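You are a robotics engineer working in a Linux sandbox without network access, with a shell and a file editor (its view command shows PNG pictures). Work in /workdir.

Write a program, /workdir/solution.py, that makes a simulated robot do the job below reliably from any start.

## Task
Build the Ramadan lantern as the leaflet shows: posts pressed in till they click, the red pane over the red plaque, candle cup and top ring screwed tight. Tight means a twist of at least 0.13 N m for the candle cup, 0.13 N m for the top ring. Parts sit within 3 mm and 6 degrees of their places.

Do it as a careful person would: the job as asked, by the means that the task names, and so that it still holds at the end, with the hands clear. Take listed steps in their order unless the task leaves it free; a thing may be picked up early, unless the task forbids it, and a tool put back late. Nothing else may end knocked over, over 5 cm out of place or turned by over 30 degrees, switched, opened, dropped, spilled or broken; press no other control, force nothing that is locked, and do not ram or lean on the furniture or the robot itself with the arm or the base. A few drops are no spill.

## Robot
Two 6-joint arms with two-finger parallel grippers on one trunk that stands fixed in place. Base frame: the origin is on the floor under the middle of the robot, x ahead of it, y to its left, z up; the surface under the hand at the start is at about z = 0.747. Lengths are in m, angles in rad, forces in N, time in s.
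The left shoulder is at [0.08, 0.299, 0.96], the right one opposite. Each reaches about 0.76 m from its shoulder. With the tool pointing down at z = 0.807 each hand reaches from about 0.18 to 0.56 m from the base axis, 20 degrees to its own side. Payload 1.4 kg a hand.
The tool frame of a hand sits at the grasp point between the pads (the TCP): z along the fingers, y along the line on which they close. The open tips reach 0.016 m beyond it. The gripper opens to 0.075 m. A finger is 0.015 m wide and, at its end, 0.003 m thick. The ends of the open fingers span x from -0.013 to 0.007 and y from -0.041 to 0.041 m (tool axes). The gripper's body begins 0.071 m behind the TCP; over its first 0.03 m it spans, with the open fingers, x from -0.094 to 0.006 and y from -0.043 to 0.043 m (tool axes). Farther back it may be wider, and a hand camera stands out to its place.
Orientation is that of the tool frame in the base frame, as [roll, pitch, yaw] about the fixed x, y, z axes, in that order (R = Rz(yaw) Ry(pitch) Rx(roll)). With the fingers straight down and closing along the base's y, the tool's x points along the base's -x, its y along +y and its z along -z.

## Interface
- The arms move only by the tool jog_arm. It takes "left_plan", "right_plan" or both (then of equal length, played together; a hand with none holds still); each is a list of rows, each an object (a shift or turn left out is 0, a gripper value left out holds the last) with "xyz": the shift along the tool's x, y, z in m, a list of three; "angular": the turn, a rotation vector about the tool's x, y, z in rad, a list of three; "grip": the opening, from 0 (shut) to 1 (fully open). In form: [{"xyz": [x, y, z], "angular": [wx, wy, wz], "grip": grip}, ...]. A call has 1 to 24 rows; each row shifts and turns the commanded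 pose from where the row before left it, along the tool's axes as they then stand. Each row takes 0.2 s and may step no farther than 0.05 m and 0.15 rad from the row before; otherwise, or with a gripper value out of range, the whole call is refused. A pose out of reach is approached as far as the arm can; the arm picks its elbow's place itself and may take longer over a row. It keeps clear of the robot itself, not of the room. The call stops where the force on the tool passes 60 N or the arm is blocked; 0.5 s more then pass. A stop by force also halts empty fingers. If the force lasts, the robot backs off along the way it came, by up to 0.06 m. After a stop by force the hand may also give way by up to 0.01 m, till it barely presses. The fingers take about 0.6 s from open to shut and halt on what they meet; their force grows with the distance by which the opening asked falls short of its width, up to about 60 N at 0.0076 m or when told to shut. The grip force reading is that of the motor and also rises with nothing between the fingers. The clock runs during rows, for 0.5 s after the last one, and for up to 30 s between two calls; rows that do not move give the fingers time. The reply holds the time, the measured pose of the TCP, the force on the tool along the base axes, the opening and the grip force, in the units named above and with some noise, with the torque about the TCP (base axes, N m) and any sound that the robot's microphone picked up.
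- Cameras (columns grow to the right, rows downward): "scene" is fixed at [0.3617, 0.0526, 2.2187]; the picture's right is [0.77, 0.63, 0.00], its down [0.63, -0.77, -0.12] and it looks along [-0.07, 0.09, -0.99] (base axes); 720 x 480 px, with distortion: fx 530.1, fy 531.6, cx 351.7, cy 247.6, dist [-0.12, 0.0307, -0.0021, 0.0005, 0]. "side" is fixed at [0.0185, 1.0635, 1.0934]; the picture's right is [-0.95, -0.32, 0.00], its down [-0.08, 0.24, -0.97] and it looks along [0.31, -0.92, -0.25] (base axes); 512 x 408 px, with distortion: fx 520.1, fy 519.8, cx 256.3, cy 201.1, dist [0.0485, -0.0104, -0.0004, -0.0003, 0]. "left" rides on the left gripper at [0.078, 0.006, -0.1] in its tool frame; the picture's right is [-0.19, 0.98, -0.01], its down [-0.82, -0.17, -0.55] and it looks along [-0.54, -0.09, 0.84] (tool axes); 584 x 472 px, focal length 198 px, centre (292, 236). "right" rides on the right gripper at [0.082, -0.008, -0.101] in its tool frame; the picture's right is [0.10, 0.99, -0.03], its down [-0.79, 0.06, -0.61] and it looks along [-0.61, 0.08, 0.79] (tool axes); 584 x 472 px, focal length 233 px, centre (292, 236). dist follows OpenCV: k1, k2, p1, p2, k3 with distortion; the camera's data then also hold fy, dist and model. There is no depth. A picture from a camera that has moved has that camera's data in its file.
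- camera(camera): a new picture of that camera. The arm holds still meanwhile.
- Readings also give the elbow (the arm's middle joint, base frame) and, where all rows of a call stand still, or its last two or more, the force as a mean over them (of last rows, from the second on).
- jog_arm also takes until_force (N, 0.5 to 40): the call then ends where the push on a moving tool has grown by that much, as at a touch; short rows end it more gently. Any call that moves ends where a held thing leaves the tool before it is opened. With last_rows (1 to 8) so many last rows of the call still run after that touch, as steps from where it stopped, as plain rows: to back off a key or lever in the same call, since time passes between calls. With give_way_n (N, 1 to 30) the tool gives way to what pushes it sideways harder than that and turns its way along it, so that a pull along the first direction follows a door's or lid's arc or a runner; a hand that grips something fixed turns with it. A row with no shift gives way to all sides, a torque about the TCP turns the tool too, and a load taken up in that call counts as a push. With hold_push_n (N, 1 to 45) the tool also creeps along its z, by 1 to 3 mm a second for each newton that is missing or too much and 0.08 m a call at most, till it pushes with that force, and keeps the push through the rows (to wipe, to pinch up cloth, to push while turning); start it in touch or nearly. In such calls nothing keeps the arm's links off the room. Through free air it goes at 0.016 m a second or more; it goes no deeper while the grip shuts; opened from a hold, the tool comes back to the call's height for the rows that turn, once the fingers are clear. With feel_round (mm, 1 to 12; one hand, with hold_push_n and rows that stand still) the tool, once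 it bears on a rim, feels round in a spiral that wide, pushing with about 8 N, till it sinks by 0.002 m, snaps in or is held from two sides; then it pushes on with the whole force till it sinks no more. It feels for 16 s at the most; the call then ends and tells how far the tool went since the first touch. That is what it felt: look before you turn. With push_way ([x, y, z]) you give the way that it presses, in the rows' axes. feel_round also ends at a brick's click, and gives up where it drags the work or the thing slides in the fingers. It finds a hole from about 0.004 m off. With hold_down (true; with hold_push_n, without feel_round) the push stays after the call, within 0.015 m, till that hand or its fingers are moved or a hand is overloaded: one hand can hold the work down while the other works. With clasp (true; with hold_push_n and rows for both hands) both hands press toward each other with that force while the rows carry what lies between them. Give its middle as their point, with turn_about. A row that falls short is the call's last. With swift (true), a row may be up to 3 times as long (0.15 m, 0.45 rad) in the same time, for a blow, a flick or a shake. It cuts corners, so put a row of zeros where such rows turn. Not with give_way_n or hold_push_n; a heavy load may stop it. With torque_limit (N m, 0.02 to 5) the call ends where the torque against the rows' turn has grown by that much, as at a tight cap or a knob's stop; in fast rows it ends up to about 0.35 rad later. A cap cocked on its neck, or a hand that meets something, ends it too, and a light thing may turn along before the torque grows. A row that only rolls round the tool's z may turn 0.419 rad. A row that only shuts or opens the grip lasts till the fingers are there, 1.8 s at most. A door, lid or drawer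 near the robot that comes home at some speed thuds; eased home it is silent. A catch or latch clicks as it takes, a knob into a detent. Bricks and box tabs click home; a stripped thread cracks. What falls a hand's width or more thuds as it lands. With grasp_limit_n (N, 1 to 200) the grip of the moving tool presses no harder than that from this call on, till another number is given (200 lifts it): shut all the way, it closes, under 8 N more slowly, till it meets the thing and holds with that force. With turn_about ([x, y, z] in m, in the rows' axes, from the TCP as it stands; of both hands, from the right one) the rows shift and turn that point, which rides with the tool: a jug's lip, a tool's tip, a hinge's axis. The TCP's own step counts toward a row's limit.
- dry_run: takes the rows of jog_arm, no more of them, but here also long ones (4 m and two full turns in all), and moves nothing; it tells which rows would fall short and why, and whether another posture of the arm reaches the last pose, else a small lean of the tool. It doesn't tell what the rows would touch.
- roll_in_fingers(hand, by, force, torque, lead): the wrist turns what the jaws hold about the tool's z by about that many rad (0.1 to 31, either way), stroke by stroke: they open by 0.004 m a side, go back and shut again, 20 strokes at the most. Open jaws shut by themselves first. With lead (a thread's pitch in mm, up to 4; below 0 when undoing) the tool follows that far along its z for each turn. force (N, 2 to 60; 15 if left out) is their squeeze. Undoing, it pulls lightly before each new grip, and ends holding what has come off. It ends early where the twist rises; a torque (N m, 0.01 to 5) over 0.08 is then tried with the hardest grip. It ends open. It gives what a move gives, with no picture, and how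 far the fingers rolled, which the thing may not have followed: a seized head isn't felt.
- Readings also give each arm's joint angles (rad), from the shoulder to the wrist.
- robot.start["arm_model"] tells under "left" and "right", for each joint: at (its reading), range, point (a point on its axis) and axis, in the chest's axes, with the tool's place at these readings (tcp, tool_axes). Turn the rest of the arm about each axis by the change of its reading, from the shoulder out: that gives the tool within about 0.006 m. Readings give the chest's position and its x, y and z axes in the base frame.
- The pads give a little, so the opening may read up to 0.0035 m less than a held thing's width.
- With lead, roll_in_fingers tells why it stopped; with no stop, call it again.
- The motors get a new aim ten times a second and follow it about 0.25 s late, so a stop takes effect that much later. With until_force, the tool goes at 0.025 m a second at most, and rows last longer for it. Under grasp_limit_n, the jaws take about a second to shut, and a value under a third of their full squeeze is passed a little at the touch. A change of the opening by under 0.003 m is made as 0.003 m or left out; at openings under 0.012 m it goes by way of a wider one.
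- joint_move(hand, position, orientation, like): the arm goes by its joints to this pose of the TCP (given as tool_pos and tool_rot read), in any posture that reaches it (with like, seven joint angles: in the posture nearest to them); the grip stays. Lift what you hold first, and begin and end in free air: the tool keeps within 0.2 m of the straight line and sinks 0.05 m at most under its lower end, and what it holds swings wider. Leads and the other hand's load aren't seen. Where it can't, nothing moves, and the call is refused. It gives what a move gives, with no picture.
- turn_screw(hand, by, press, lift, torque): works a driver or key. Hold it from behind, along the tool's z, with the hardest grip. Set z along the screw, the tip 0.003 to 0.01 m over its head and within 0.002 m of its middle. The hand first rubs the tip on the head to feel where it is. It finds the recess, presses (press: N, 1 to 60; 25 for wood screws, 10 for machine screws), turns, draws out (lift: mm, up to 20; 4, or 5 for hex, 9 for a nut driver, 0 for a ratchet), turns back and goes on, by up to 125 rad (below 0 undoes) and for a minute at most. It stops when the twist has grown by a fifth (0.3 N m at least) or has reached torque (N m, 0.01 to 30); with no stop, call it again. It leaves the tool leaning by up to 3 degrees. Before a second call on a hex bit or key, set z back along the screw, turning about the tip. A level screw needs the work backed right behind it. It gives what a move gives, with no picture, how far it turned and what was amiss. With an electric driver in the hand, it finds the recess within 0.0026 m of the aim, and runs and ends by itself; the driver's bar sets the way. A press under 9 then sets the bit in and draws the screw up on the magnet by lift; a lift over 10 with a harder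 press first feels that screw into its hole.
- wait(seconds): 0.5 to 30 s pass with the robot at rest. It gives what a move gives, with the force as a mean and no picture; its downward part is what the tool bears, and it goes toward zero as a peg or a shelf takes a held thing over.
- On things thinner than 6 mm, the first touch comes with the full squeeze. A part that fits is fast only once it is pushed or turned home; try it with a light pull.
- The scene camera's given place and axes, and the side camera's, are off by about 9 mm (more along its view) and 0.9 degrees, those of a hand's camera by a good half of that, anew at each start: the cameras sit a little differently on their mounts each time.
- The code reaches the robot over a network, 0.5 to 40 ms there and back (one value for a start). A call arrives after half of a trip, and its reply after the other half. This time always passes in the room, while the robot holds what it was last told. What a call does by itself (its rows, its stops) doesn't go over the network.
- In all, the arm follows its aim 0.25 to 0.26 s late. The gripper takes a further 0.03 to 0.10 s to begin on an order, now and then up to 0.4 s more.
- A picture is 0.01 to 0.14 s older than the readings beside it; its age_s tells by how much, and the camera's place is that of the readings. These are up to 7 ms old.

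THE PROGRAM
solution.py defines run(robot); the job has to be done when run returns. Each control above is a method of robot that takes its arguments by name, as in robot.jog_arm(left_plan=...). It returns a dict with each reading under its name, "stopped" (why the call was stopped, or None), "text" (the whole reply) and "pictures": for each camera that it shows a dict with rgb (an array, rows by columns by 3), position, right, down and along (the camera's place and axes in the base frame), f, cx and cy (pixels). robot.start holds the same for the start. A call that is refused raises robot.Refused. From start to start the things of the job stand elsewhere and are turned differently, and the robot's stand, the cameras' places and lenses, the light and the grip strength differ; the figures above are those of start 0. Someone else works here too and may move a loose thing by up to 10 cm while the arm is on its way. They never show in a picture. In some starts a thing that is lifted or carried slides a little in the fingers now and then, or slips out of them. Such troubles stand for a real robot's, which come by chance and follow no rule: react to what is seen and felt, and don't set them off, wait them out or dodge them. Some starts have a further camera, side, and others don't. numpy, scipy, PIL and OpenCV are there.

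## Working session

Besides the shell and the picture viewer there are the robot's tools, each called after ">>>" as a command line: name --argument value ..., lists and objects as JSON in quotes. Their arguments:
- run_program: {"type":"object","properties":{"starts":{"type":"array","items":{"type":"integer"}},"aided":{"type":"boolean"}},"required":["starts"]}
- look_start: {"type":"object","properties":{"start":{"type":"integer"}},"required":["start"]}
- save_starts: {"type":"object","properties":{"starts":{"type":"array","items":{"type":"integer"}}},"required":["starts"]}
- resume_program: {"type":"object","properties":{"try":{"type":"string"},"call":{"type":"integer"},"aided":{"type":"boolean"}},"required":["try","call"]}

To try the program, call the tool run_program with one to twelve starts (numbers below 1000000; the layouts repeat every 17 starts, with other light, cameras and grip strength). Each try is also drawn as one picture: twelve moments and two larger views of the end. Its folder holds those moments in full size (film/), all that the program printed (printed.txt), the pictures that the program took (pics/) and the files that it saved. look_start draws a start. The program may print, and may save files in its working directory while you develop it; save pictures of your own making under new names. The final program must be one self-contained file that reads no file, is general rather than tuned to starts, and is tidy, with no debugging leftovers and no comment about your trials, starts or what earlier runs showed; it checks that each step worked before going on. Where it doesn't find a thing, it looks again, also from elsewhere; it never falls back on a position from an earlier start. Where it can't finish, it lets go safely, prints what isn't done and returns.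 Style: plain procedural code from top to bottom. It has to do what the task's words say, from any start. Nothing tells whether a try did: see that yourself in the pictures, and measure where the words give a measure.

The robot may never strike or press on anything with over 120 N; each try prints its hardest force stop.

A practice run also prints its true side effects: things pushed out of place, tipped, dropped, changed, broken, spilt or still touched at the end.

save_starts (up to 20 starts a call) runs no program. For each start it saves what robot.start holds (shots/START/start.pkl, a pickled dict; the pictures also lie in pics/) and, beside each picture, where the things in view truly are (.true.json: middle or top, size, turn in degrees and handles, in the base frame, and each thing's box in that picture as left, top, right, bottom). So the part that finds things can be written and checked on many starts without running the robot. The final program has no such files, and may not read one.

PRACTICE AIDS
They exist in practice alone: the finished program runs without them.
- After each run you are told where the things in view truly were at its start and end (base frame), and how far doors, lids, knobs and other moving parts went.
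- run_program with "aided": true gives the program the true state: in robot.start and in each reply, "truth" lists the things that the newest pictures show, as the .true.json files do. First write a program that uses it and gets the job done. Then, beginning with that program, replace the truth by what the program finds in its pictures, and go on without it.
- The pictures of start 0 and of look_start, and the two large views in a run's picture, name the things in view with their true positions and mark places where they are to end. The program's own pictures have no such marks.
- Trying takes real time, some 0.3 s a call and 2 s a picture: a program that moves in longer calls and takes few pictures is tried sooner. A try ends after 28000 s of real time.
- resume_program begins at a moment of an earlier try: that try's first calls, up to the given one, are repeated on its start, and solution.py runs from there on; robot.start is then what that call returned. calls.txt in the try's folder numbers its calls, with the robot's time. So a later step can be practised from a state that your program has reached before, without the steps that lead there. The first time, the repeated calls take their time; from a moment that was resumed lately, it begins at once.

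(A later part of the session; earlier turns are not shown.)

```bash
cd /workdir; cat src/c_*.py src/d_*.py
```

```text
# ---------------------------------------------------------------- calibration of both arms from their pictures

CENTRE = np.array([291.5, 235.5])
SIZE = np.array([584, 472])
USUAL_FLEX = np.array([0, 0.0008, 0.0015, 0.006, 0.02, 0])
# How far each may be off: joint offsets, joint flex, camera mount (shift, turn), foot of the arm (shift, turn).
ARM_SPREAD = np.r_[[0.04] * 6, 1e-8, 0.0005, 0.001, 0.004, 0.012, 1e-8, np.repeat([0.006, 0.008, 0.015, 0.01], 3)]


def arm_from(x, hand):
    return {'offset': x[:6], 'flex': USUAL_FLEX + x[6:12], 'mount': ARM[hand]['bracket'] @ nudge(x[12:18]),
            'base': shift(*FOOT[hand]) @ nudge(x[18:24]) @ shift(*-FOOT[hand])}


def lens_poses(views, x):
    arms = {hand: arm_from(part, hand) for hand, part in zip(HANDS, x.reshape(2, -1))}
    return np.array([true_pose(v['hand'], v['q'], arms[v['hand']]) @ arms[v['hand']]['mount'] for v in views])


def features(view):
    sift = cv2.SIFT_create(nfeatures=900, contrastThreshold=0.015, enable_precise_upscale=True)
    keys, looks = sift.detectAndCompute(cv2.cvtColor(view['rgb'], cv2.COLOR_RGB2GRAY), beside_gripper(view, 25))
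    if len(keys) < 2:
        return np.zeros((2, 2)), np.zeros((2, 128), np.float32)
    return (np.array([k.pt for k in keys]) - CENTRE) / view['f'], np.sqrt(looks / looks.sum(1, keepdims=True))


def matches(one, other, found, found_other):
    """Pairs of features in two views that look alike and agree with one motion of the camera."""
    likeness = found[1] @ found_other[1].T
    rows, best = np.arange(len(likeness)), likeness.argmax(1)
    first = likeness[rows, best]
    likeness[rows, best] = 0
    pairs = np.c_[rows, best][1 - first < 0.6 * (1 - likeness.max(1))]
    a, b = found[0][pairs[:, 0]], found_other[0][pairs[:, 1]]
    plane = unit(np.cross(rays(one, a * one['f'] + CENTRE), one['T'][:3, 3] - other['T'][:3, 3]))
    likely = (np.abs((plane * rays(other, b * other['f'] + CENTRE)).sum(1)) < 0.25) & (norm(a - b) > 0.02)
    if likely.sum() < 14:
        return []
    _, agree = cv2.findEssentialMat(a[likely], b[likely], np.eye(3), cv2.RANSAC, 0.99, 0.9 / one['f'], 100)
    return [] if agree is None or agree.sum() < 12 else pairs[likely][agree.ravel() > 0]


def sightings(views):
    """For the features seen in three views or more: the view, the feature's number and its place in the view."""
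    found, parent, tracks = [features(view) for view in views], {}, {}

    def root(key):
        while parent.setdefault(key, key) != key:
            key = parent[key]
        return key

    for i, one in enumerate(views):
        for j, other in enumerate(views[:i]):
            if norm(apply(one['T'], 0.3 * UP) - apply(other['T'], 0.3 * UP)) < 0.55:
                for a, b in matches(one, other, found[i], found[j]):
                    parent[root((i, a))] = root((j, b))
    for key in list(parent):
        tracks.setdefault(root(key), []).append(key)
    tracks = [t for t in tracks.values() if 3 <= len(t) == len({i for i, _ in t})]
    table = np.array([(i, n, *found[i][0][a]) for n, track in enumerate(tracks) for i, a in track])
    return table[:, 0].astype(int), table[:, 1].astype(int), table[:, 2:]


def bundle_adjust(views, x):
    """Fits both arms' errors, a little slack for each view, and the features' places to the sightings."""
    seen_in, point, seen_at = sightings(views)
    spread = np.r_[ARM_SPREAD[:18], [1e-8] * 6, ARM_SPREAD]
    prior = (0.3 / np.r_[spread, np.tile(np.repeat([0.0003, 0.001], 3), len(views))]) ** 2
    f = np.array([view['f'] for view in views])[seen_in, None]
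    count, size, slack = point.max() + 1, 6 * len(views), np.zeros((len(views), 6))
    first = np.unique(point, return_index=True)[1]
    C = lens_poses(views, x)[seen_in[first]]
    middle = C[:, :3, 3].mean(0)
    way = unit(np.einsum('nij,nj->ni', C[:, :3, :3], np.c_[seen_at[first], np.ones(count)]))
    X = np.c_[C[:, :3, 3] - middle + way * 0.3 / np.maximum(-way[:, 2:], 0.3), np.ones(count)]
    for turn in range(24):
        X, C = unit(X), lens_poses(views, x)
        if turn % 8 == 0:
            moved = [np.linalg.inv(C) @ lens_poses(views, x + 1e-5 * e) for e in np.eye(len(x))]
            chain = np.column_stack([np.c_[D[:, :3, 3], rotvec(D[:, :3, :3])].ravel() / 1e-5 for D in moved])
            chain = np.c_[chain, np.eye(size)]
        P = np.array([inv(c @ nudge(s)) @ shift(*middle) for c, s in zip(C, slack)])[seen_in, :3]
        Y = np.einsum('nij,nj->ni', P, X[point])
        depth = np.maximum(Y[:, 2:], 0.02)
        miss = (Y[:, :2] / depth - seen_at) * f
        weight = (Y[:, 2:] > 0.02) / np.hypot(1, norm(miss)[:, None] / max(0.4, 60 * 0.7 ** turn))
        by_ray = np.concatenate([np.tile(np.eye(2), (len(Y), 1, 1)), -(Y[:, :2] / depth)[..., None]], 2)
        by_ray *= (f * weight / depth)[..., None]
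        by_point = by_ray @ P
        by_view = np.concatenate([-by_ray * X[point, 3, None, None], np.cross(by_ray, Y[:, None])], 2)
        stiff, pull = X[:, :, None] * X[:, None] * 1e6 + np.eye(4) * 30, np.zeros((count, 4))
        np.add.at(stiff, point, by_point.transpose(0, 2, 1) @ by_point)
        np.add.at(pull, point, np.einsum('nij,ni->nj', by_point, miss * weight))
        soft = np.linalg.cholesky(np.linalg.inv(stiff))
        coupling = np.zeros((len(views), 6, count, 4))
        coupling[seen_in, :, point] = by_view.transpose(0, 2, 1) @ by_point @ soft[point]
        coupling, pull = coupling.reshape(size, -1), np.einsum('pij,pi->pj', soft, pull).ravel()
        if turn >= 3:
            H, g = np.zeros((len(views), 6, len(views), 6)), np.zeros((len(views), 6))
            np.add.at(H, (seen_in, slice(None), seen_in), by_view.transpose(0, 2, 1) @ by_view)
            np.add.at(g, seen_in, np.einsum('nij,ni->nj', by_view, miss * weight))
            H = chain.T @ (H.reshape(size, size) - coupling @ coupling.T) @ chain + np.diag(prior)
            step = -np.linalg.solve(H, chain.T @ (g.ravel() - coupling @ pull) + prior * np.r_[x, slack.ravel()])
            x, slack = x + step[:len(x)], slack + step[len(x):].reshape(-1, 6)
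            pull = pull + (chain @ step) @ coupling
        X = X - np.einsum('pij,pj->pi', soft, pull.reshape(-1, 4))
    sure = (np.bincount(point[norm(miss) < 0.8], minlength=count) >= 3) & (X[:, 3] > 0.3)
    note('bundle', len(views), 'points', count, 'median', np.median(norm(miss)), 'slack', slack.std(0) * 1000)  # DEV
    return x, X[sure, :3] / X[sure, 3:] + middle


def calibrate(views):
    """Calibrates both arms, places the views anew and returns the features' places."""
    WORLD['errors'], points = bundle_adjust(views, WORLD['errors'])
    for hand, x in zip(HANDS, WORLD['errors'].reshape(2, -1)):
        ARM[hand].update(arm_from(x, hand))
    place_views(views)
    return points


# ---------------------------------------------------------------- views

def project(view, points):
    Y = (np.asarray(points) - view['T'][:3, 3]) @ view['T'][:3, :3]
    return Y[..., :2] / np.maximum(Y[..., 2:], 1e-4) * view['f'] + CENTRE


def rays(view, pixels):
    return unit(np.c_[(pixels - CENTRE) / view['f'], np.ones(len(pixels))] @ view['T'][:3, :3].T)


def sample(picture, pixels, way=cv2.INTER_CUBIC):
    return cv2.remap(picture, np.clip(pixels, -9, 999).astype(np.float32), None, way)


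def place_views(views):
    for view in views:
        arm = ARM[view['hand']]
        view['T'] = true_pose(view['hand'], view['q'], arm) @ arm['mount']
        view['hands'] = arm_solids(OTHER[view['hand']], *view['other'])


def beside_gripper(view, margin):
    """A mask of the pixels that the camera's own hand leaves free."""
    mask = np.ones(SIZE[::-1], np.uint8)
    lens = {'T': ARM[view['hand']]['mount'], 'f': view['f']}
    for corners in gripper(view['hand'], view['width'])['solids'][:7]:
        hull = cv2.convexHull(project(lens, np.maximum(corners, [-1, -1, -0.13])).round().astype(np.int32))
        cv2.fillConvexPoly(mask, hull, 0)
        cv2.polylines(mask, [hull], True, 0, 2 * margin)
    return mask


def in_frame(pixels, margin):
    return np.all((pixels > margin) & (pixels < SIZE - 1 - margin), axis=-1)


def in_the_way(view, others):
    """The solids that may hide something in a view: both hands, the furniture and the other things."""
    hand = placed(gripper(view['hand'], view['width'])['faces'], view['T'] @ inv(ARM[view['hand']]['mount']))
    return np.vstack([np.vstack([hand[:7], view['hands']]) - [0, 0, 0, 1.5 * MM],
                      WORLD['furniture'] + [0, 0, 0, 4 * MM], solids_of(others)])


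def share_seen(view, points, others):
    seen = in_frame(project(view, points), 6)
    return (seen & ~hidden(points, view['T'][:3, 3], in_the_way(view, others))).mean() if seen.any() else 0.0


def skin(thing):
    return apply(thing['T'], SHAPES[thing['kind']]['skin'])


def middle(thing):
    own = SHAPES[thing['kind']]['skin']
    return apply(thing['T'], (own.min(0) + own.max(0)) / 2)


def all_but(*things):
    return [thing for thing in THINGS.values() if not any(thing is other for other in things)]


def best_views(thing, views, count):
    points, others = skin(thing)[::4], all_but(thing)
    worth = np.array([share_seen(view, points, others) / norm(view['T'][:3, 3] - middle(thing)) for view in views])
    return [views[i] for i in np.argsort(-worth)[:count] if worth[i] > 0.25 * worth.max()]


# ---------------------------------------------------------------- fitting shapes to edges

def edges_near(view, things, reach, blockers):
    """Looks across each visible mark for an edge: the marks' places, their offsets in pixels, the edges'
    strength, and how the offsets change with the marks' places and with a shift of the picture."""
    eye, marks = view['T'][:3, 3], []
    for thing in things:
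        own = outline(thing['kind'], apply(inv(thing['T']), eye))
        marks.append(np.c_[apply(thing['T'], own[:, :3]), own[:, 3:] @ thing['T'][:3, :3].T])
    marks = np.vstack(marks)
    marks = marks[in_frame(project(view, marks[:, :3]), reach + 3) & ~hidden(marks[:, :3], eye, solids_of(things))]
    marks = marks[~hidden(marks[:, :3], eye, blockers)]
    if len(marks) < 4:
        return None
    points, pixels = marks[:, :3], project(view, marks[:, :3])
    along = unit(project(view, points + 1e-4 * marks[:, 3:]) - pixels)
    across, steps = along[:, ::-1] * [-1, 1], np.arange(-reach - 1, reach + 1.01, 0.5)
    light = np.array([sample(view['rgb'], (pixels + k * along)[:, None] + steps[:, None] * across[:, None]) + 4.0
                      for k in (-1, 0, 1)]) ** 2.2
    rows = 7.3 * light / light.mean((0, 2), keepdims=True) ** 0.773
    profile = rows.mean(0)
    slope = norm(profile[:, 2:] - profile[:, :-2])
    clean = slope[:, 1:-1] - norm(rows[2] - rows[0])[:, 2:-2] / 2
    peak = (slope[:, 1:-1] >= slope[:, :-2]) & (slope[:, 1:-1] > slope[:, 2:])
    i, k = np.arange(len(points)), (peak * np.clip(clean, 0, 25) * np.exp(-0.7 * (steps[2:-2] / reach) ** 2)).argmax(1)
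    a, b, c = slope[i, k], slope[i, k + 1], slope[i, k + 2]
    offset = steps[k + 2] + 0.25 * np.clip((a - c) / np.minimum(a - 2 * b + c, -1e-6), -1, 1)
    by_place = np.c_[across * view['f'], -(across * (pixels - CENTRE)).sum(1)] @ view['T'][:3, :3].T
    by_place /= ((points - eye) @ view['T'][:3, 2])[:, None]
    return points, offset, peak[i, k] * np.clip((clean[i, k] - 2.5) / 8, 0, 1), by_place, across


def fit(things, views, spread, reaches=(3, 2, 1.5), frame=None, growth=1e-6):
    """Moves some things together till their edges meet those in the views. The spread tells how far they may
    shift (mm) and turn (degrees) along the frame's axes. Returns the share of their edges that was met, and
    how much larger than their shapes they seem."""
    frame = pose(p=middle(things[0])) if frame is None else frame
    spread = np.r_[np.multiply(spread, np.repeat([MM, np.pi / 180], 3)), growth, [v['slack'] for v in views for _ in 'xy']]
    views, blockers = [dict(view) for view in views], [in_the_way(view, all_but(*things)) for view in views]
    moved, size = np.zeros(len(spread)), len(spread)
    for reach in reaches:
        J, offsets, weights = [np.zeros((0, size))], [], []
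        for n, view in enumerate(views):
            seen = edges_near(view, things, reach, blockers[n])
            if seen:
                points, offset, strength, by_place, across = seen
                arm, by_place = apply(inv(frame), points), by_place @ frame[:3, :3]
                J.append(np.zeros((len(points), size)))
                J[-1][:, :7] = np.c_[by_place, np.cross(arm, by_place), (arm * by_place).sum(1)]
                J[-1][:, 7 + 2 * n:9 + 2 * n] = across
                offsets.extend(offset)
                weights.extend(strength)
        J, offsets, weights, step = np.vstack(J), np.array(offsets), np.array(weights), np.zeros(size)
        for scale in reach * np.array([1, 0.6, 0.4, 0.3, 0.3]):
            trust = weights / (1 + ((offsets - J @ step) / (1.5 * scale)) ** 2) ** 2 / 0.6 ** 2
            step = np.linalg.solve((J.T * trust) @ J + np.diag(spread ** -2.0),
                                   J.T @ (trust * offsets) - moved / spread ** 2)
        moved += step * (np.arange(size) != 6)
        for view, (x, y) in zip(views, step[7:].reshape(-1, 2)):
            view['T'] = view['T'] @ pose(rotmat([y / view['f'], -x / view['f'], 0]))
        for thing in things:
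            thing['T'] = frame @ nudge(step) @ inv(frame) @ thing['T']
        frame = frame @ shift(*step[:3])
    return (weights * (np.abs(offsets - J @ step) < 0.7)).sum() / (len(weights) + 10), step[6]


def move_to(things, T):
    """Moves some things together, so that the first gets a pose."""
    motion = T @ inv(things[0]['T'])
    for thing in things:
        thing['T'] = motion @ thing['T']
        thing['T'][:3, :3] = rotmat(rotvec(thing['T'][:3, :3]))


def fit_from(starts, things, views, spread, reaches=(6, 4, 3, 2, 1.5), frame=None, enough=2.0):
    """Fits some things from several poses of the first in turn, till the best fit is good enough, and keeps that."""
    best = (-1, None)
    for tries, T in enumerate(starts):
        move_to(things, T)
        best = max(best, (fit(things, views, spread, reaches, frame)[0], things[0]['T']), key=lambda pair: pair[0])
        if best[0] > enough - 0.012 * min(tries, 10):
            break
    move_to(things, best[1])
    WORLD['tries'] = tries  # DEV
    return best[0]
```

```bash
cd /workdir; cat src/e_*.py
```

```text
# ---------------------------------------------------------------- finding things by colour and shape

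CELL = 0.003
PANE_COLOURS = ('red', 'green', 'blue', 'yellow')
POSTS = ('post 1', 'post 2', 'post 3', 'post 4')
RING_RESTS = [rx(1.81), rx(1.45) @ rz(0.6), rx(1.45) @ rz(-0.6)]


def learn_greys(views):
    """Each camera's colour cast, from its own grey fingers."""
    for hand in HANDS:
        own = [view for view in views if view['hand'] == hand]
        fingers = cv2.erode(1 - beside_gripper(own[0], 1), np.ones((25, 25), np.uint8)) > 0
        grey = np.median([np.median(view['rgb'][fingers], axis=0) / np.median(view['rgb'][fingers]) for view in own], 0)
        ARM[hand]['grey'] = (grey / grey.mean()).astype(np.float32)


def likeness(view, colour, rgb):
    """How much some pixels of a view look like a colour, from 0 to 1."""
    r, g, b = np.log(rgb / ARM[view['hand']]['grey'] + 6).transpose(2, 0, 1)
    if colour == 'red':
        value = np.minimum(r - g - 0.45, 2.5 * (r - g) - (r - b)) / 0.5
    elif colour == 'green':
        value = (g - np.maximum(r, b + 0.1)) / 0.3
    elif colour == 'blue':
        value = (b - g - 0.3) / 0.4
    elif colour == 'white':
        value = np.exp(np.minimum(r, b)) / 200
    elif colour == 'warm':
        value = (r - b) / 0.25
    else:
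        value = np.minimum(r - b - 0.45, 4 * (0.66 * (r - b) - r + g)) / 0.9
    return np.clip(value, 0, 1)


def seen_on(plane, size, cell, view, picture):
    """A picture as it falls on a plane; rows run along the plane's x, columns along its y."""
    P = (inv(view['T']) @ plane)[:3]
    H = np.array([[view['f'], 0, CENTRE[0]], [0, view['f'], CENTRE[1]], [0, 0, 1]]) @ (P[:, [1, 0, 3]] * [cell, cell, 1])
    flat = cv2.warpPerspective(picture, H, (size[1], size[0]), flags=cv2.INTER_LINEAR | cv2.WARP_INVERSE_MAP)
    flat[H[2, 0] * np.arange(size[1]) + H[2, 1] * np.arange(size[0])[:, None] + H[2, 2] < 0.02] = 0
    return flat


def trust_in(view, level):
    """How much each pixel counts: the hand not at all; on a level plane the near ones most, the leaflet not."""
    weight = beside_gripper(view, 4).astype(np.float32)
    if level:
        eye, way = view['T'][:3, 3], rays(view, np.indices((59, 73))[::-1].reshape(2, -1).T * 8 + 3.5)
        nearness = np.exp(-0.7 * (norm(way[:, :2]) / np.maximum(-way[:, 2], 0.01)) ** 2)
        nearness[hidden(eye + 2 * way, eye, np.vstack([solids_of([THINGS['leaflet']]), view['hands']]))] = 0
        weight *= cv2.resize(nearness.reshape(59, 73).astype(np.float32), SIZE)
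    return weight


def below(view, plane, size, cell):
    """The first and last cells of the part of a grid that lies near a view."""
    return np.clip((apply(inv(plane), view['T'][:3, 3])[:2] + [[-0.5], [0.5]]) / cell, 0, size).astype(int)


def mosaic(views, picture_of, planes, size, cell=CELL):
    """The mean of the views' pictures on some planes."""
    total = np.zeros((len(planes), *size, np.atleast_3d(picture_of(views[0])).shape[2] + 1), np.float32)
    for view in views:
        low, high = below(view, planes[0], size, cell)
        if np.all(high > low):
            weight = trust_in(view, planes[0][2, 2] > 0.9)
            weighted = np.dstack([np.atleast_3d(picture_of(view)) * weight[..., None], weight]).astype(np.float32)
            for plane, part in zip(planes, total[:, low[0]:high[0], low[1]:high[1]]):
                part += seen_on(plane @ shift(*low * cell, 0), high - low, cell, view, weighted)
    return total[..., :-1] / (total[..., -1:] + 0.02)


def bench():
    """The strip of the table in front of the leaflet, as a patch: its corner's pose and its size in cells."""
    corner = THINGS['leaflet']['T'] @ shift(-0.6, -0.42, 0)
    return raised(corner, WORLD['table'] - corner[2, 3]), np.array([400, 170])


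def patch_around(point, reach):
    return shift(point[0] - reach, point[1] - reach, WORLD['table']), np.full(2, int(2 * reach / CELL))


def colour_volume(views, colour, patch, heights):
    planes = [raised(patch[0], height) for height in heights]
    return mosaic(views, lambda view: np.sqrt(likeness(view, colour, view['rgb'])), planes, patch[1])[..., 0]


def level_edges(views, patch, height):
    """The level edges at a height, as complex numbers: twice the angle of the edge's normal, and as their
    length how well the views agree on it."""
    plane, size = patch[0] @ shift(-CELL / 4, -CELL / 4, height), patch[1]
    total, count = np.zeros(2 * size, np.complex64), np.full(2 * size, 0.3, np.float32)
    for view in views:
        low, high = below(view, plane, 2 * size, CELL / 2)
        if np.all(high > low + 2):
            flat, weight = (seen_on(plane @ shift(*low * CELL / 2, 0), high - low, CELL / 2, view, picture)
                            for picture in (np.sqrt(view['rgb'] + np.float32(4)), np.sqrt(trust_in(view, True))))
            twice = sum(np.moveaxis((cv2.Sobel(flat, -1, 0, 1) + 1j * cv2.Sobel(flat, -1, 1, 0)) ** 2, 2, 0))
            weight = cv2.erode(weight, np.ones((5, 5), np.uint8))
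            total[low[0]:high[0], low[1]:high[1]] += weight * twice / (np.abs(twice) + 4)
            count[low[0]:high[0], low[1]:high[1]] += weight
    return (total / count).reshape(size[0], 2, size[1], 2).mean((1, 3))


def resting(kind, R):
    """The pose of a part that is turned by R and rests on a level top, with its middle over the origin."""
    thing = {'kind': kind, 'T': pose(R)}
    return pose(R, [*-middle(thing)[:2], -skin(thing)[:, 2].min()])


def best_cells(values, count):
    return np.column_stack(np.unravel_index(np.argsort(-values.ravel())[:count], values.shape))


def look_up(grid, cells, offsets):
    strides = np.array(grid.strides) // grid.itemsize
    return grid.ravel().take((cells @ strides[-2:])[:, None] + offsets.round().astype(int) @ strides, mode='clip')


def best_places(kind, patch, cells, poses, scores):
    """The poses that score best, each at a place of its own that no known thing takes up."""
    taken, left, places = solids_of(THINGS.values()), np.max(scores, axis=0), []
    while left.max() > 0 and len(places) < 4:
        i = left.argmax()
        thing = {'kind': kind, 'T': patch[0] @ shift(*cells[i] * CELL, 0) @ poses[np.argmax([row[i] for row in scores])]}
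        left[norm(cells - cells[i]) * CELL < 0.018] = 0
        if distance(middle(thing)[None], taken)[0] > 0.008 and (distance(skin(thing), taken) < 0).mean() < 0.04:
            places.append(thing['T'])
    return places


def places_by_body(kind, rests, patch, volume):
    """Where a part would be full of its colour and the space round it not."""
    poses, scores, cells, root = [], [], None, np.sqrt(volume)
    for R in rests:
        rest = {'kind': kind, 'T': resting(kind, R)}
        cloud = np.random.default_rng(0).uniform(skin(rest).min(0) - 0.02, skin(rest).max(0) + 0.02, (30000, 3))
        cloud = cloud[cloud[:, 2] > 0.12 * skin(rest)[:, 2].max()]
        gap = distance(cloud, solids_of([rest]))
        inside, around = cloud[(gap < 0) & (gap > -0.008)][:90], cloud[(gap > 0.006) & (gap < 0.016)][:130]
        if cells is None:
            layer = volume[int((inside[:, 2].mean() + 0.009) / (2 * CELL))]
            width = 2 * int(np.ptp(inside[:, :2], axis=0).min() / CELL / 2) + 1
            cells = best_cells(cv2.blur(layer, (width, width)) - cv2.blur(layer, (2 * width + 5, 2 * width + 5)), 4000)
        turns = np.arange(24) * np.pi / 12 if R[2, 2] < 0.9 else np.arange(9 if SYMMETRY[kind] else 1) * np.pi / 18
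        for T in [pose(rz(turn), height * UP) for turn in turns for height in (0, BOARD * WORLD['mm'])]:
            fill, halo = (look_up(root, cells, apply(T, p)[:, [2, 0, 1]] / CELL / [2, 1, 1]) for p in (inside, around))
            scores.append(fill.mean(1) - np.square(np.square(halo)).mean(1) ** 0.25)
            poses.append(T @ rest['T'])
    return best_places(kind, patch, cells, poses, scores)


def places_by_rim(kind, patch, edges_at, tint_at):
    """Where level edges and the colour at them look like a standing pane's or candle's top, or the ring's loop."""
    mm = WORLD['mm']
    if kind == 'ring':
        marks, heights = np.vstack([hoop(LOOP + k * WIRE, 0) for k in (-1, 0, 1)]), np.array([7, 13, 19]) * mm
        hanging = pose(rx(QUARTER)) @ shift(0, 0, -LOOP_MIDDLE * mm)
    else:
        marks = edge([-PANE_HALF, 0, 0], [PANE_HALF, 0, 0], 3) if kind == 'pane' else hoop(11, 0)
        heights = np.add([0, BOARD], PANE_TOP if kind == 'pane' else CANDLE_TOP) * mm
        hanging = shift(0, 0, -heights[0])
    width, inward, power = {'pane': (3, 0.7, 1), 'candle': (9, 0.7, 3), 'ring': (13, 1, 1)}[kind]
    layers, poses, scores = [(height, edges_at(height), tint_at(height - 3 * mm)) for height in heights], [], []
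    cells = best_cells(sum(cv2.blur(np.abs(edges) * tint ** 2, (width, width)) for _, edges, tint in layers), 5000)
    for height, edges, tint in layers:
        for turn in np.arange(48 if kind == 'pane' else 1) * np.pi / 48:
            offsets, along = (marks[:, :3] @ rz(turn).T)[:, :2] * mm / CELL, marks[:, 3:] @ rz(turn).T
            met = (-look_up(edges, cells, offsets) * (along[:, 0] - 1j * along[:, 1]) ** 2).real.mean(1)
            scores.append(met * look_up(tint, cells, inward * offsets).mean(1) ** power)
            poses.append(pose(rz(turn), height * UP) @ hanging)
    return best_places(kind, patch, cells, poses, scores)


def colour_of(name):
    return {'candle': 'white'}.get(name, name if name in PANE_COLOURS else 'brass')


def kind_of(name):
    return 'pane' if name in PANE_COLOURS else name.split()[0]


def contrast(thing, views):
    """How much more of its colour a thing shows than what is seen just beside it."""
    own, sums = solids_of([thing]), np.zeros((2, 2))
    for view in views:
        eye, pixels = view['T'][:3, 3], project(view, skin(thing))
        low, high = np.clip([pixels.min(0) - 6, pixels.max(0) + 6], 0, SIZE - 1)
        pixels = np.random.default_rng(0).uniform(low, high, (400, 2))
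        near, far = (eye + rays(view, pixels) * (norm(middle(thing) - eye) + more) for more in (0, 0.15))
        free = ~hidden(near, eye, in_the_way(view, all_but(thing)))
        looks = likeness(view, colour_of(thing['name']), sample(view['rgb'], pixels[None], cv2.INTER_LINEAR))[0]
        beside = hidden(far, eye, own, -6 * MM) & ~hidden(far, eye, own, -1.5 * MM)
        sums += [(looks[free & part].sum(), (free & part).sum()) for part in (hidden(far, eye, own), beside)]
    return np.subtract(*sums[:, 0] / (sums[:, 1] + 5))


def likely_poses(thing):
    """A rough pose and those that it is easily mistaken for."""
    T, kind = thing['T'], thing['kind']
    if kind == 'ring':
        loop = apply(T, LOOP_MIDDLE * WORLD['mm'] * UP)
        return [about(pivot, rz(k * np.pi / 5)) @ T for pivot in (loop, middle(thing)) for k in range(10)]
    if kind in ('post', 'pane') and T[2, 2] > 0.9:
        levels = [raised(T, WORLD['table'] + height - T[2, 3]) for height in (0, BOARD * MM)]
        moves = [pose(rz(k * np.pi / 8)) for k in range(4)] if kind == 'post' else [shift(x * MM, 0, 0) for x in (-7, 0, 7)]
        return [level @ move for level in levels for move in moves]
    return [T]


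def settle(thing, views):
    """Fits a thing that is known only roughly; returns how well its edges and its colour bear the result out."""
    views, kind = best_views(thing, views, 8), thing['kind']
    lean = {'roof': 5, 'ring': 20}.get(kind, 0.3)
    reaches = (8, 6, 4, 3, 2) if kind in ('plinth', 'roof') else (4, 3, 2)
    fit_from(likely_poses(thing), [thing], views[:5], (6, 6, 3, lean, lean, 15), reaches)
    return fit([thing], views, (4, 4, 3, lean, lean, 10))[0] + min(contrast(thing, views), 0.3)


def search(name, views, places):
    """Tries a part at some places in turn, and notes the one where it fits best."""
    best = (0.58, None)
    for tries, T in enumerate(places):
        thing = {'name': name, 'kind': kind_of(name), 'T': T}
        score = settle(thing, views)
        note('   try', name, middle(thing) * 1000, score, contrast(thing, best_views(thing, views, 8)), level=2)  # DEV
        best = max(best, (score, thing), key=lambda pair: pair[0])
        if best[0] > 0.8 - 0.03 * tries:
            break
    if best[1]:
        THINGS[name] = {**best[1], 'score': best[0]}


def find_parts(names, views, patch):
    """Looks for some parts on a patch of the table; returns the names of those that it misses."""
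    volume = cache(lambda colour: colour_volume(views, colour, patch, np.arange(27) * 2 * CELL) ** 3)
    edges_at = cache(lambda height: level_edges(views, patch, height))
    for name in names:
        THINGS.pop(name, None)
        kind, colour, by_rim, by_body = kind_of(name), colour_of(name), [], []
        if kind in ('pane', 'candle', 'ring'):
            by_rim = places_by_rim(kind, patch, edges_at, lambda height: colour_volume(views, colour, patch, [height])[0])
        if colour == 'brass':
            by_body = places_by_body(kind, RING_RESTS if kind == 'ring' else [np.eye(3)], patch, volume(colour))
        search(name, views, [T for pair in zip_longest(by_body, by_rim) for T in pair if T is not None])
    return [name for name in names if name not in THINGS]


def find_leaflet(views, points):
    """Finds the leaning plane that holds most features, and the page from how they spread in it."""
    points, best = points[(points[:, 2] > WORLD['table'] - 0.04) & (norm(points[:, :2]) < 1.1)], (0, None, None)
    for turn in np.radians(np.arange(-170, -10, 0.5)):
        R = rz(turn) @ rx(QUARTER - PAGE_LEAN)
        depth = points @ R[:, 2]
        close = np.exp(-((depth - depth[:, None]) / 0.004) ** 2)
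        if close.sum(1).max() > best[0]:
            best = (close.sum(1).max(), R, points[close[close.sum(1).argmax()] > 0.3])
    _, R, printed = best
    printed = printed[np.all(np.abs((printed - np.median(printed, 0)) @ R) < [0.3, 0.22, 1], axis=1)]
    normal = np.linalg.svd(printed - printed.mean(0))[2][2]
    R = rotmat(np.cross(R[:, 2], normal) * np.sign(R[:, 2] @ normal)) @ R
    low, high = np.percentile(printed @ R, [2, 98], axis=0)
    page = pose(R, R @ ((low + high) / 2 - [0, PAGE_HEIGHT * MM / 2, 0]))
    leaflet = THINGS['leaflet'] = {'name': 'leaflet', 'kind': 'leaflet', 'T': page @ pose(rx(PAGE_LEAN - QUARTER))}
    views = best_views(leaflet, views, 10)
    starts = [page @ pose(rx(PAGE_LEAN - QUARTER), (x, y, 0)) for x in (-0.015, 0, 0.015) for y in (-0.015, 0, 0.015)]
    fit_from(starts, [leaflet], views[:6], (10, 10, 1, 0.2, 0.2, 2), (8, 5, 3), page)
    return fit([leaflet], views, (4, 4, 2, 0.5, 0.5, 1), frame=page)[0] > 0.4


def read_leaflet(views):
    """The panes' colours in the order back, left, right, front, from the leaflet's fifth and sixth picture."""
    leaflet = THINGS['leaflet']
    page, views = leaflet['T'] @ pose(rx(QUARTER - PAGE_LEAN)), best_views(leaflet, views, 6)
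    patches = [page @ shift(x * MM, y * MM, 0) for x, y in ((165, 208), (141, 204), (-154, 66), (-90, 225))]
    colours = np.median(mosaic(views, lambda view: view['rgb'], patches, np.array([12, 18]), MM), axis=(1, 2))
    r, g, b = np.log((colours[:3] + 6) / (colours[3] + 6)).T
    looks = {'green': g - (r + b) / 2, 'blue': b - g, 'yellow': r - (g + b) / 2}
    note('leaflet', looks, level=2)  # DEV
    return (*max(permutations(looks), key=lambda order: sum(looks[c][i] for i, c in enumerate(order))), 'red')


def level_on(thing, views):
    """Turns the frame so that a thing stands level in it, and takes the table's height from its foot."""
    motion = about(thing['T'][:3, 3], rotmat(np.cross(thing['T'][:3, 2], UP)))
    for holder, key in [(arm, 'base') for arm in ARM.values()] + [(other, 'T') for other in THINGS.values()]:
        holder[key] = motion @ holder[key]
    place_views(views)
    WORLD['table'] = thing['T'][2, 3]


def find_plinth(views):
    """Finds the plinth, trying several sizes, and takes the size of all parts from it."""
    tried = []
    for scale in (0.94, 0.98, 1.02):
        make_shapes(scale)
        if not find_parts(['plinth'], views, bench()):
            plinth = THINGS['plinth']
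            for _ in range(3):
                score, growth = fit([plinth], best_views(plinth, views, 16), (4, 4, 4, 0.3, 0.3, 3), growth=0.03)
                make_shapes(WORLD['mm'] / MM * (1 + growth))
            tried.append((score, WORLD['mm'] / MM, plinth))
    if tried:
        note('plinth', [(round(a, 2), round(b, 3)) for a, b, _ in tried], level=2)  # DEV
        _, scale, THINGS['plinth'] = max(tried, key=lambda row: row[0])
        THINGS['plinth']['score'] = _  # DEV
        make_shapes(scale)
    return bool(tried)


def find_blocks(views, height, size, slack, count):
    """Finds the level rectangles of about a size that stand on the bench, such as the boards; returns their solids."""
    corner, cells = bench()[0] @ shift(-0.18, -0.03, 0), bench()[1] + [120, 40]
    edges, found, blocks = level_edges(views, (corner, cells), height), [], []
    half, leeway = (np.array(size) / 2 / CELL).round().astype(int), int(slack / CELL)
    for turn in np.radians(np.arange(-30, 30.1, 0.75)):
        T = about(np.r_[cells / 2, 0], rz(turn))
        along = cv2.warpAffine((edges * np.exp(-2j * turn)).real, T[[1, 0]][:, [1, 0, 3]], cells[::-1],
                               flags=cv2.INTER_LINEAR | cv2.WARP_INVERSE_MAP)
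        lines = [cv2.blur(along, (2 * half[1] - 9, 1)), cv2.blur(-along, (1, 2 * half[0] - 9))]
        near = [np.sqrt(np.maximum(maximum_filter1d(lines[k], 2 * leeway + 1, k), 0)) for k in (0, 1)]
        score = sum(np.roll(near[k], side * half[k], k) for k in (0, 1) for side in (-1, 1)) / 4
        for cell in best_cells(score * (score == maximum_filter1d(score.max(1), 150)[:, None]), count):
            steps = [cell[k] + side * half[k] + np.arange(-leeway, leeway + 1) for k in (0, 1) for side in (-1, 1)]
            cuts = [lines[0][:, cell[1]]] * 2 + [lines[1][cell[0]]] * 2
            sides = [step[cut.take(step, mode='clip').argmax()] for step, cut in zip(steps, cuts)]
            found.append((score[tuple(cell)], apply(corner, apply(T, block(*sides, -9, height / CELL)) * CELL)))
    for score, corners in sorted(found, key=lambda pair: -pair[0]):
        if score > 0.48 and len(blocks) < count and all(norm(corners.mean(0) - b.mean(0)) > 0.3 for b in blocks):
            note('block', score, corners.mean(0), level=2)  # DEV
            blocks.append(corners)
    return blocks


def turn_to_plaque(views):
    """Turns the plinth's frame so that the red plaque lies on its -y side; tells whether one side is clearly red."""
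    plinth, mm, reds = THINGS['plinth'], WORLD['mm'], []
    for k in range(4):
        spots = apply(plinth['T'] @ pose(rz(k * QUARTER)), np.linspace([-18, -66, 14], [18, -66, 14], 9) * mm)
        seen = [likeness(view, 'red', sample(view['rgb'], project(view, spots)[None])).mean() for view in views
                if share_seen(view, spots, THINGS.values()) > 0.8]
        reds.append(sum(seen) / (len(seen) + 1))
    plinth['T'] = plinth['T'] @ pose(rz(np.argmax(reds) * QUARTER))
    note('plaque', np.array(reds))  # DEV
    return max(reds) > 0.1 + 1.5 * sorted(reds)[2]
```

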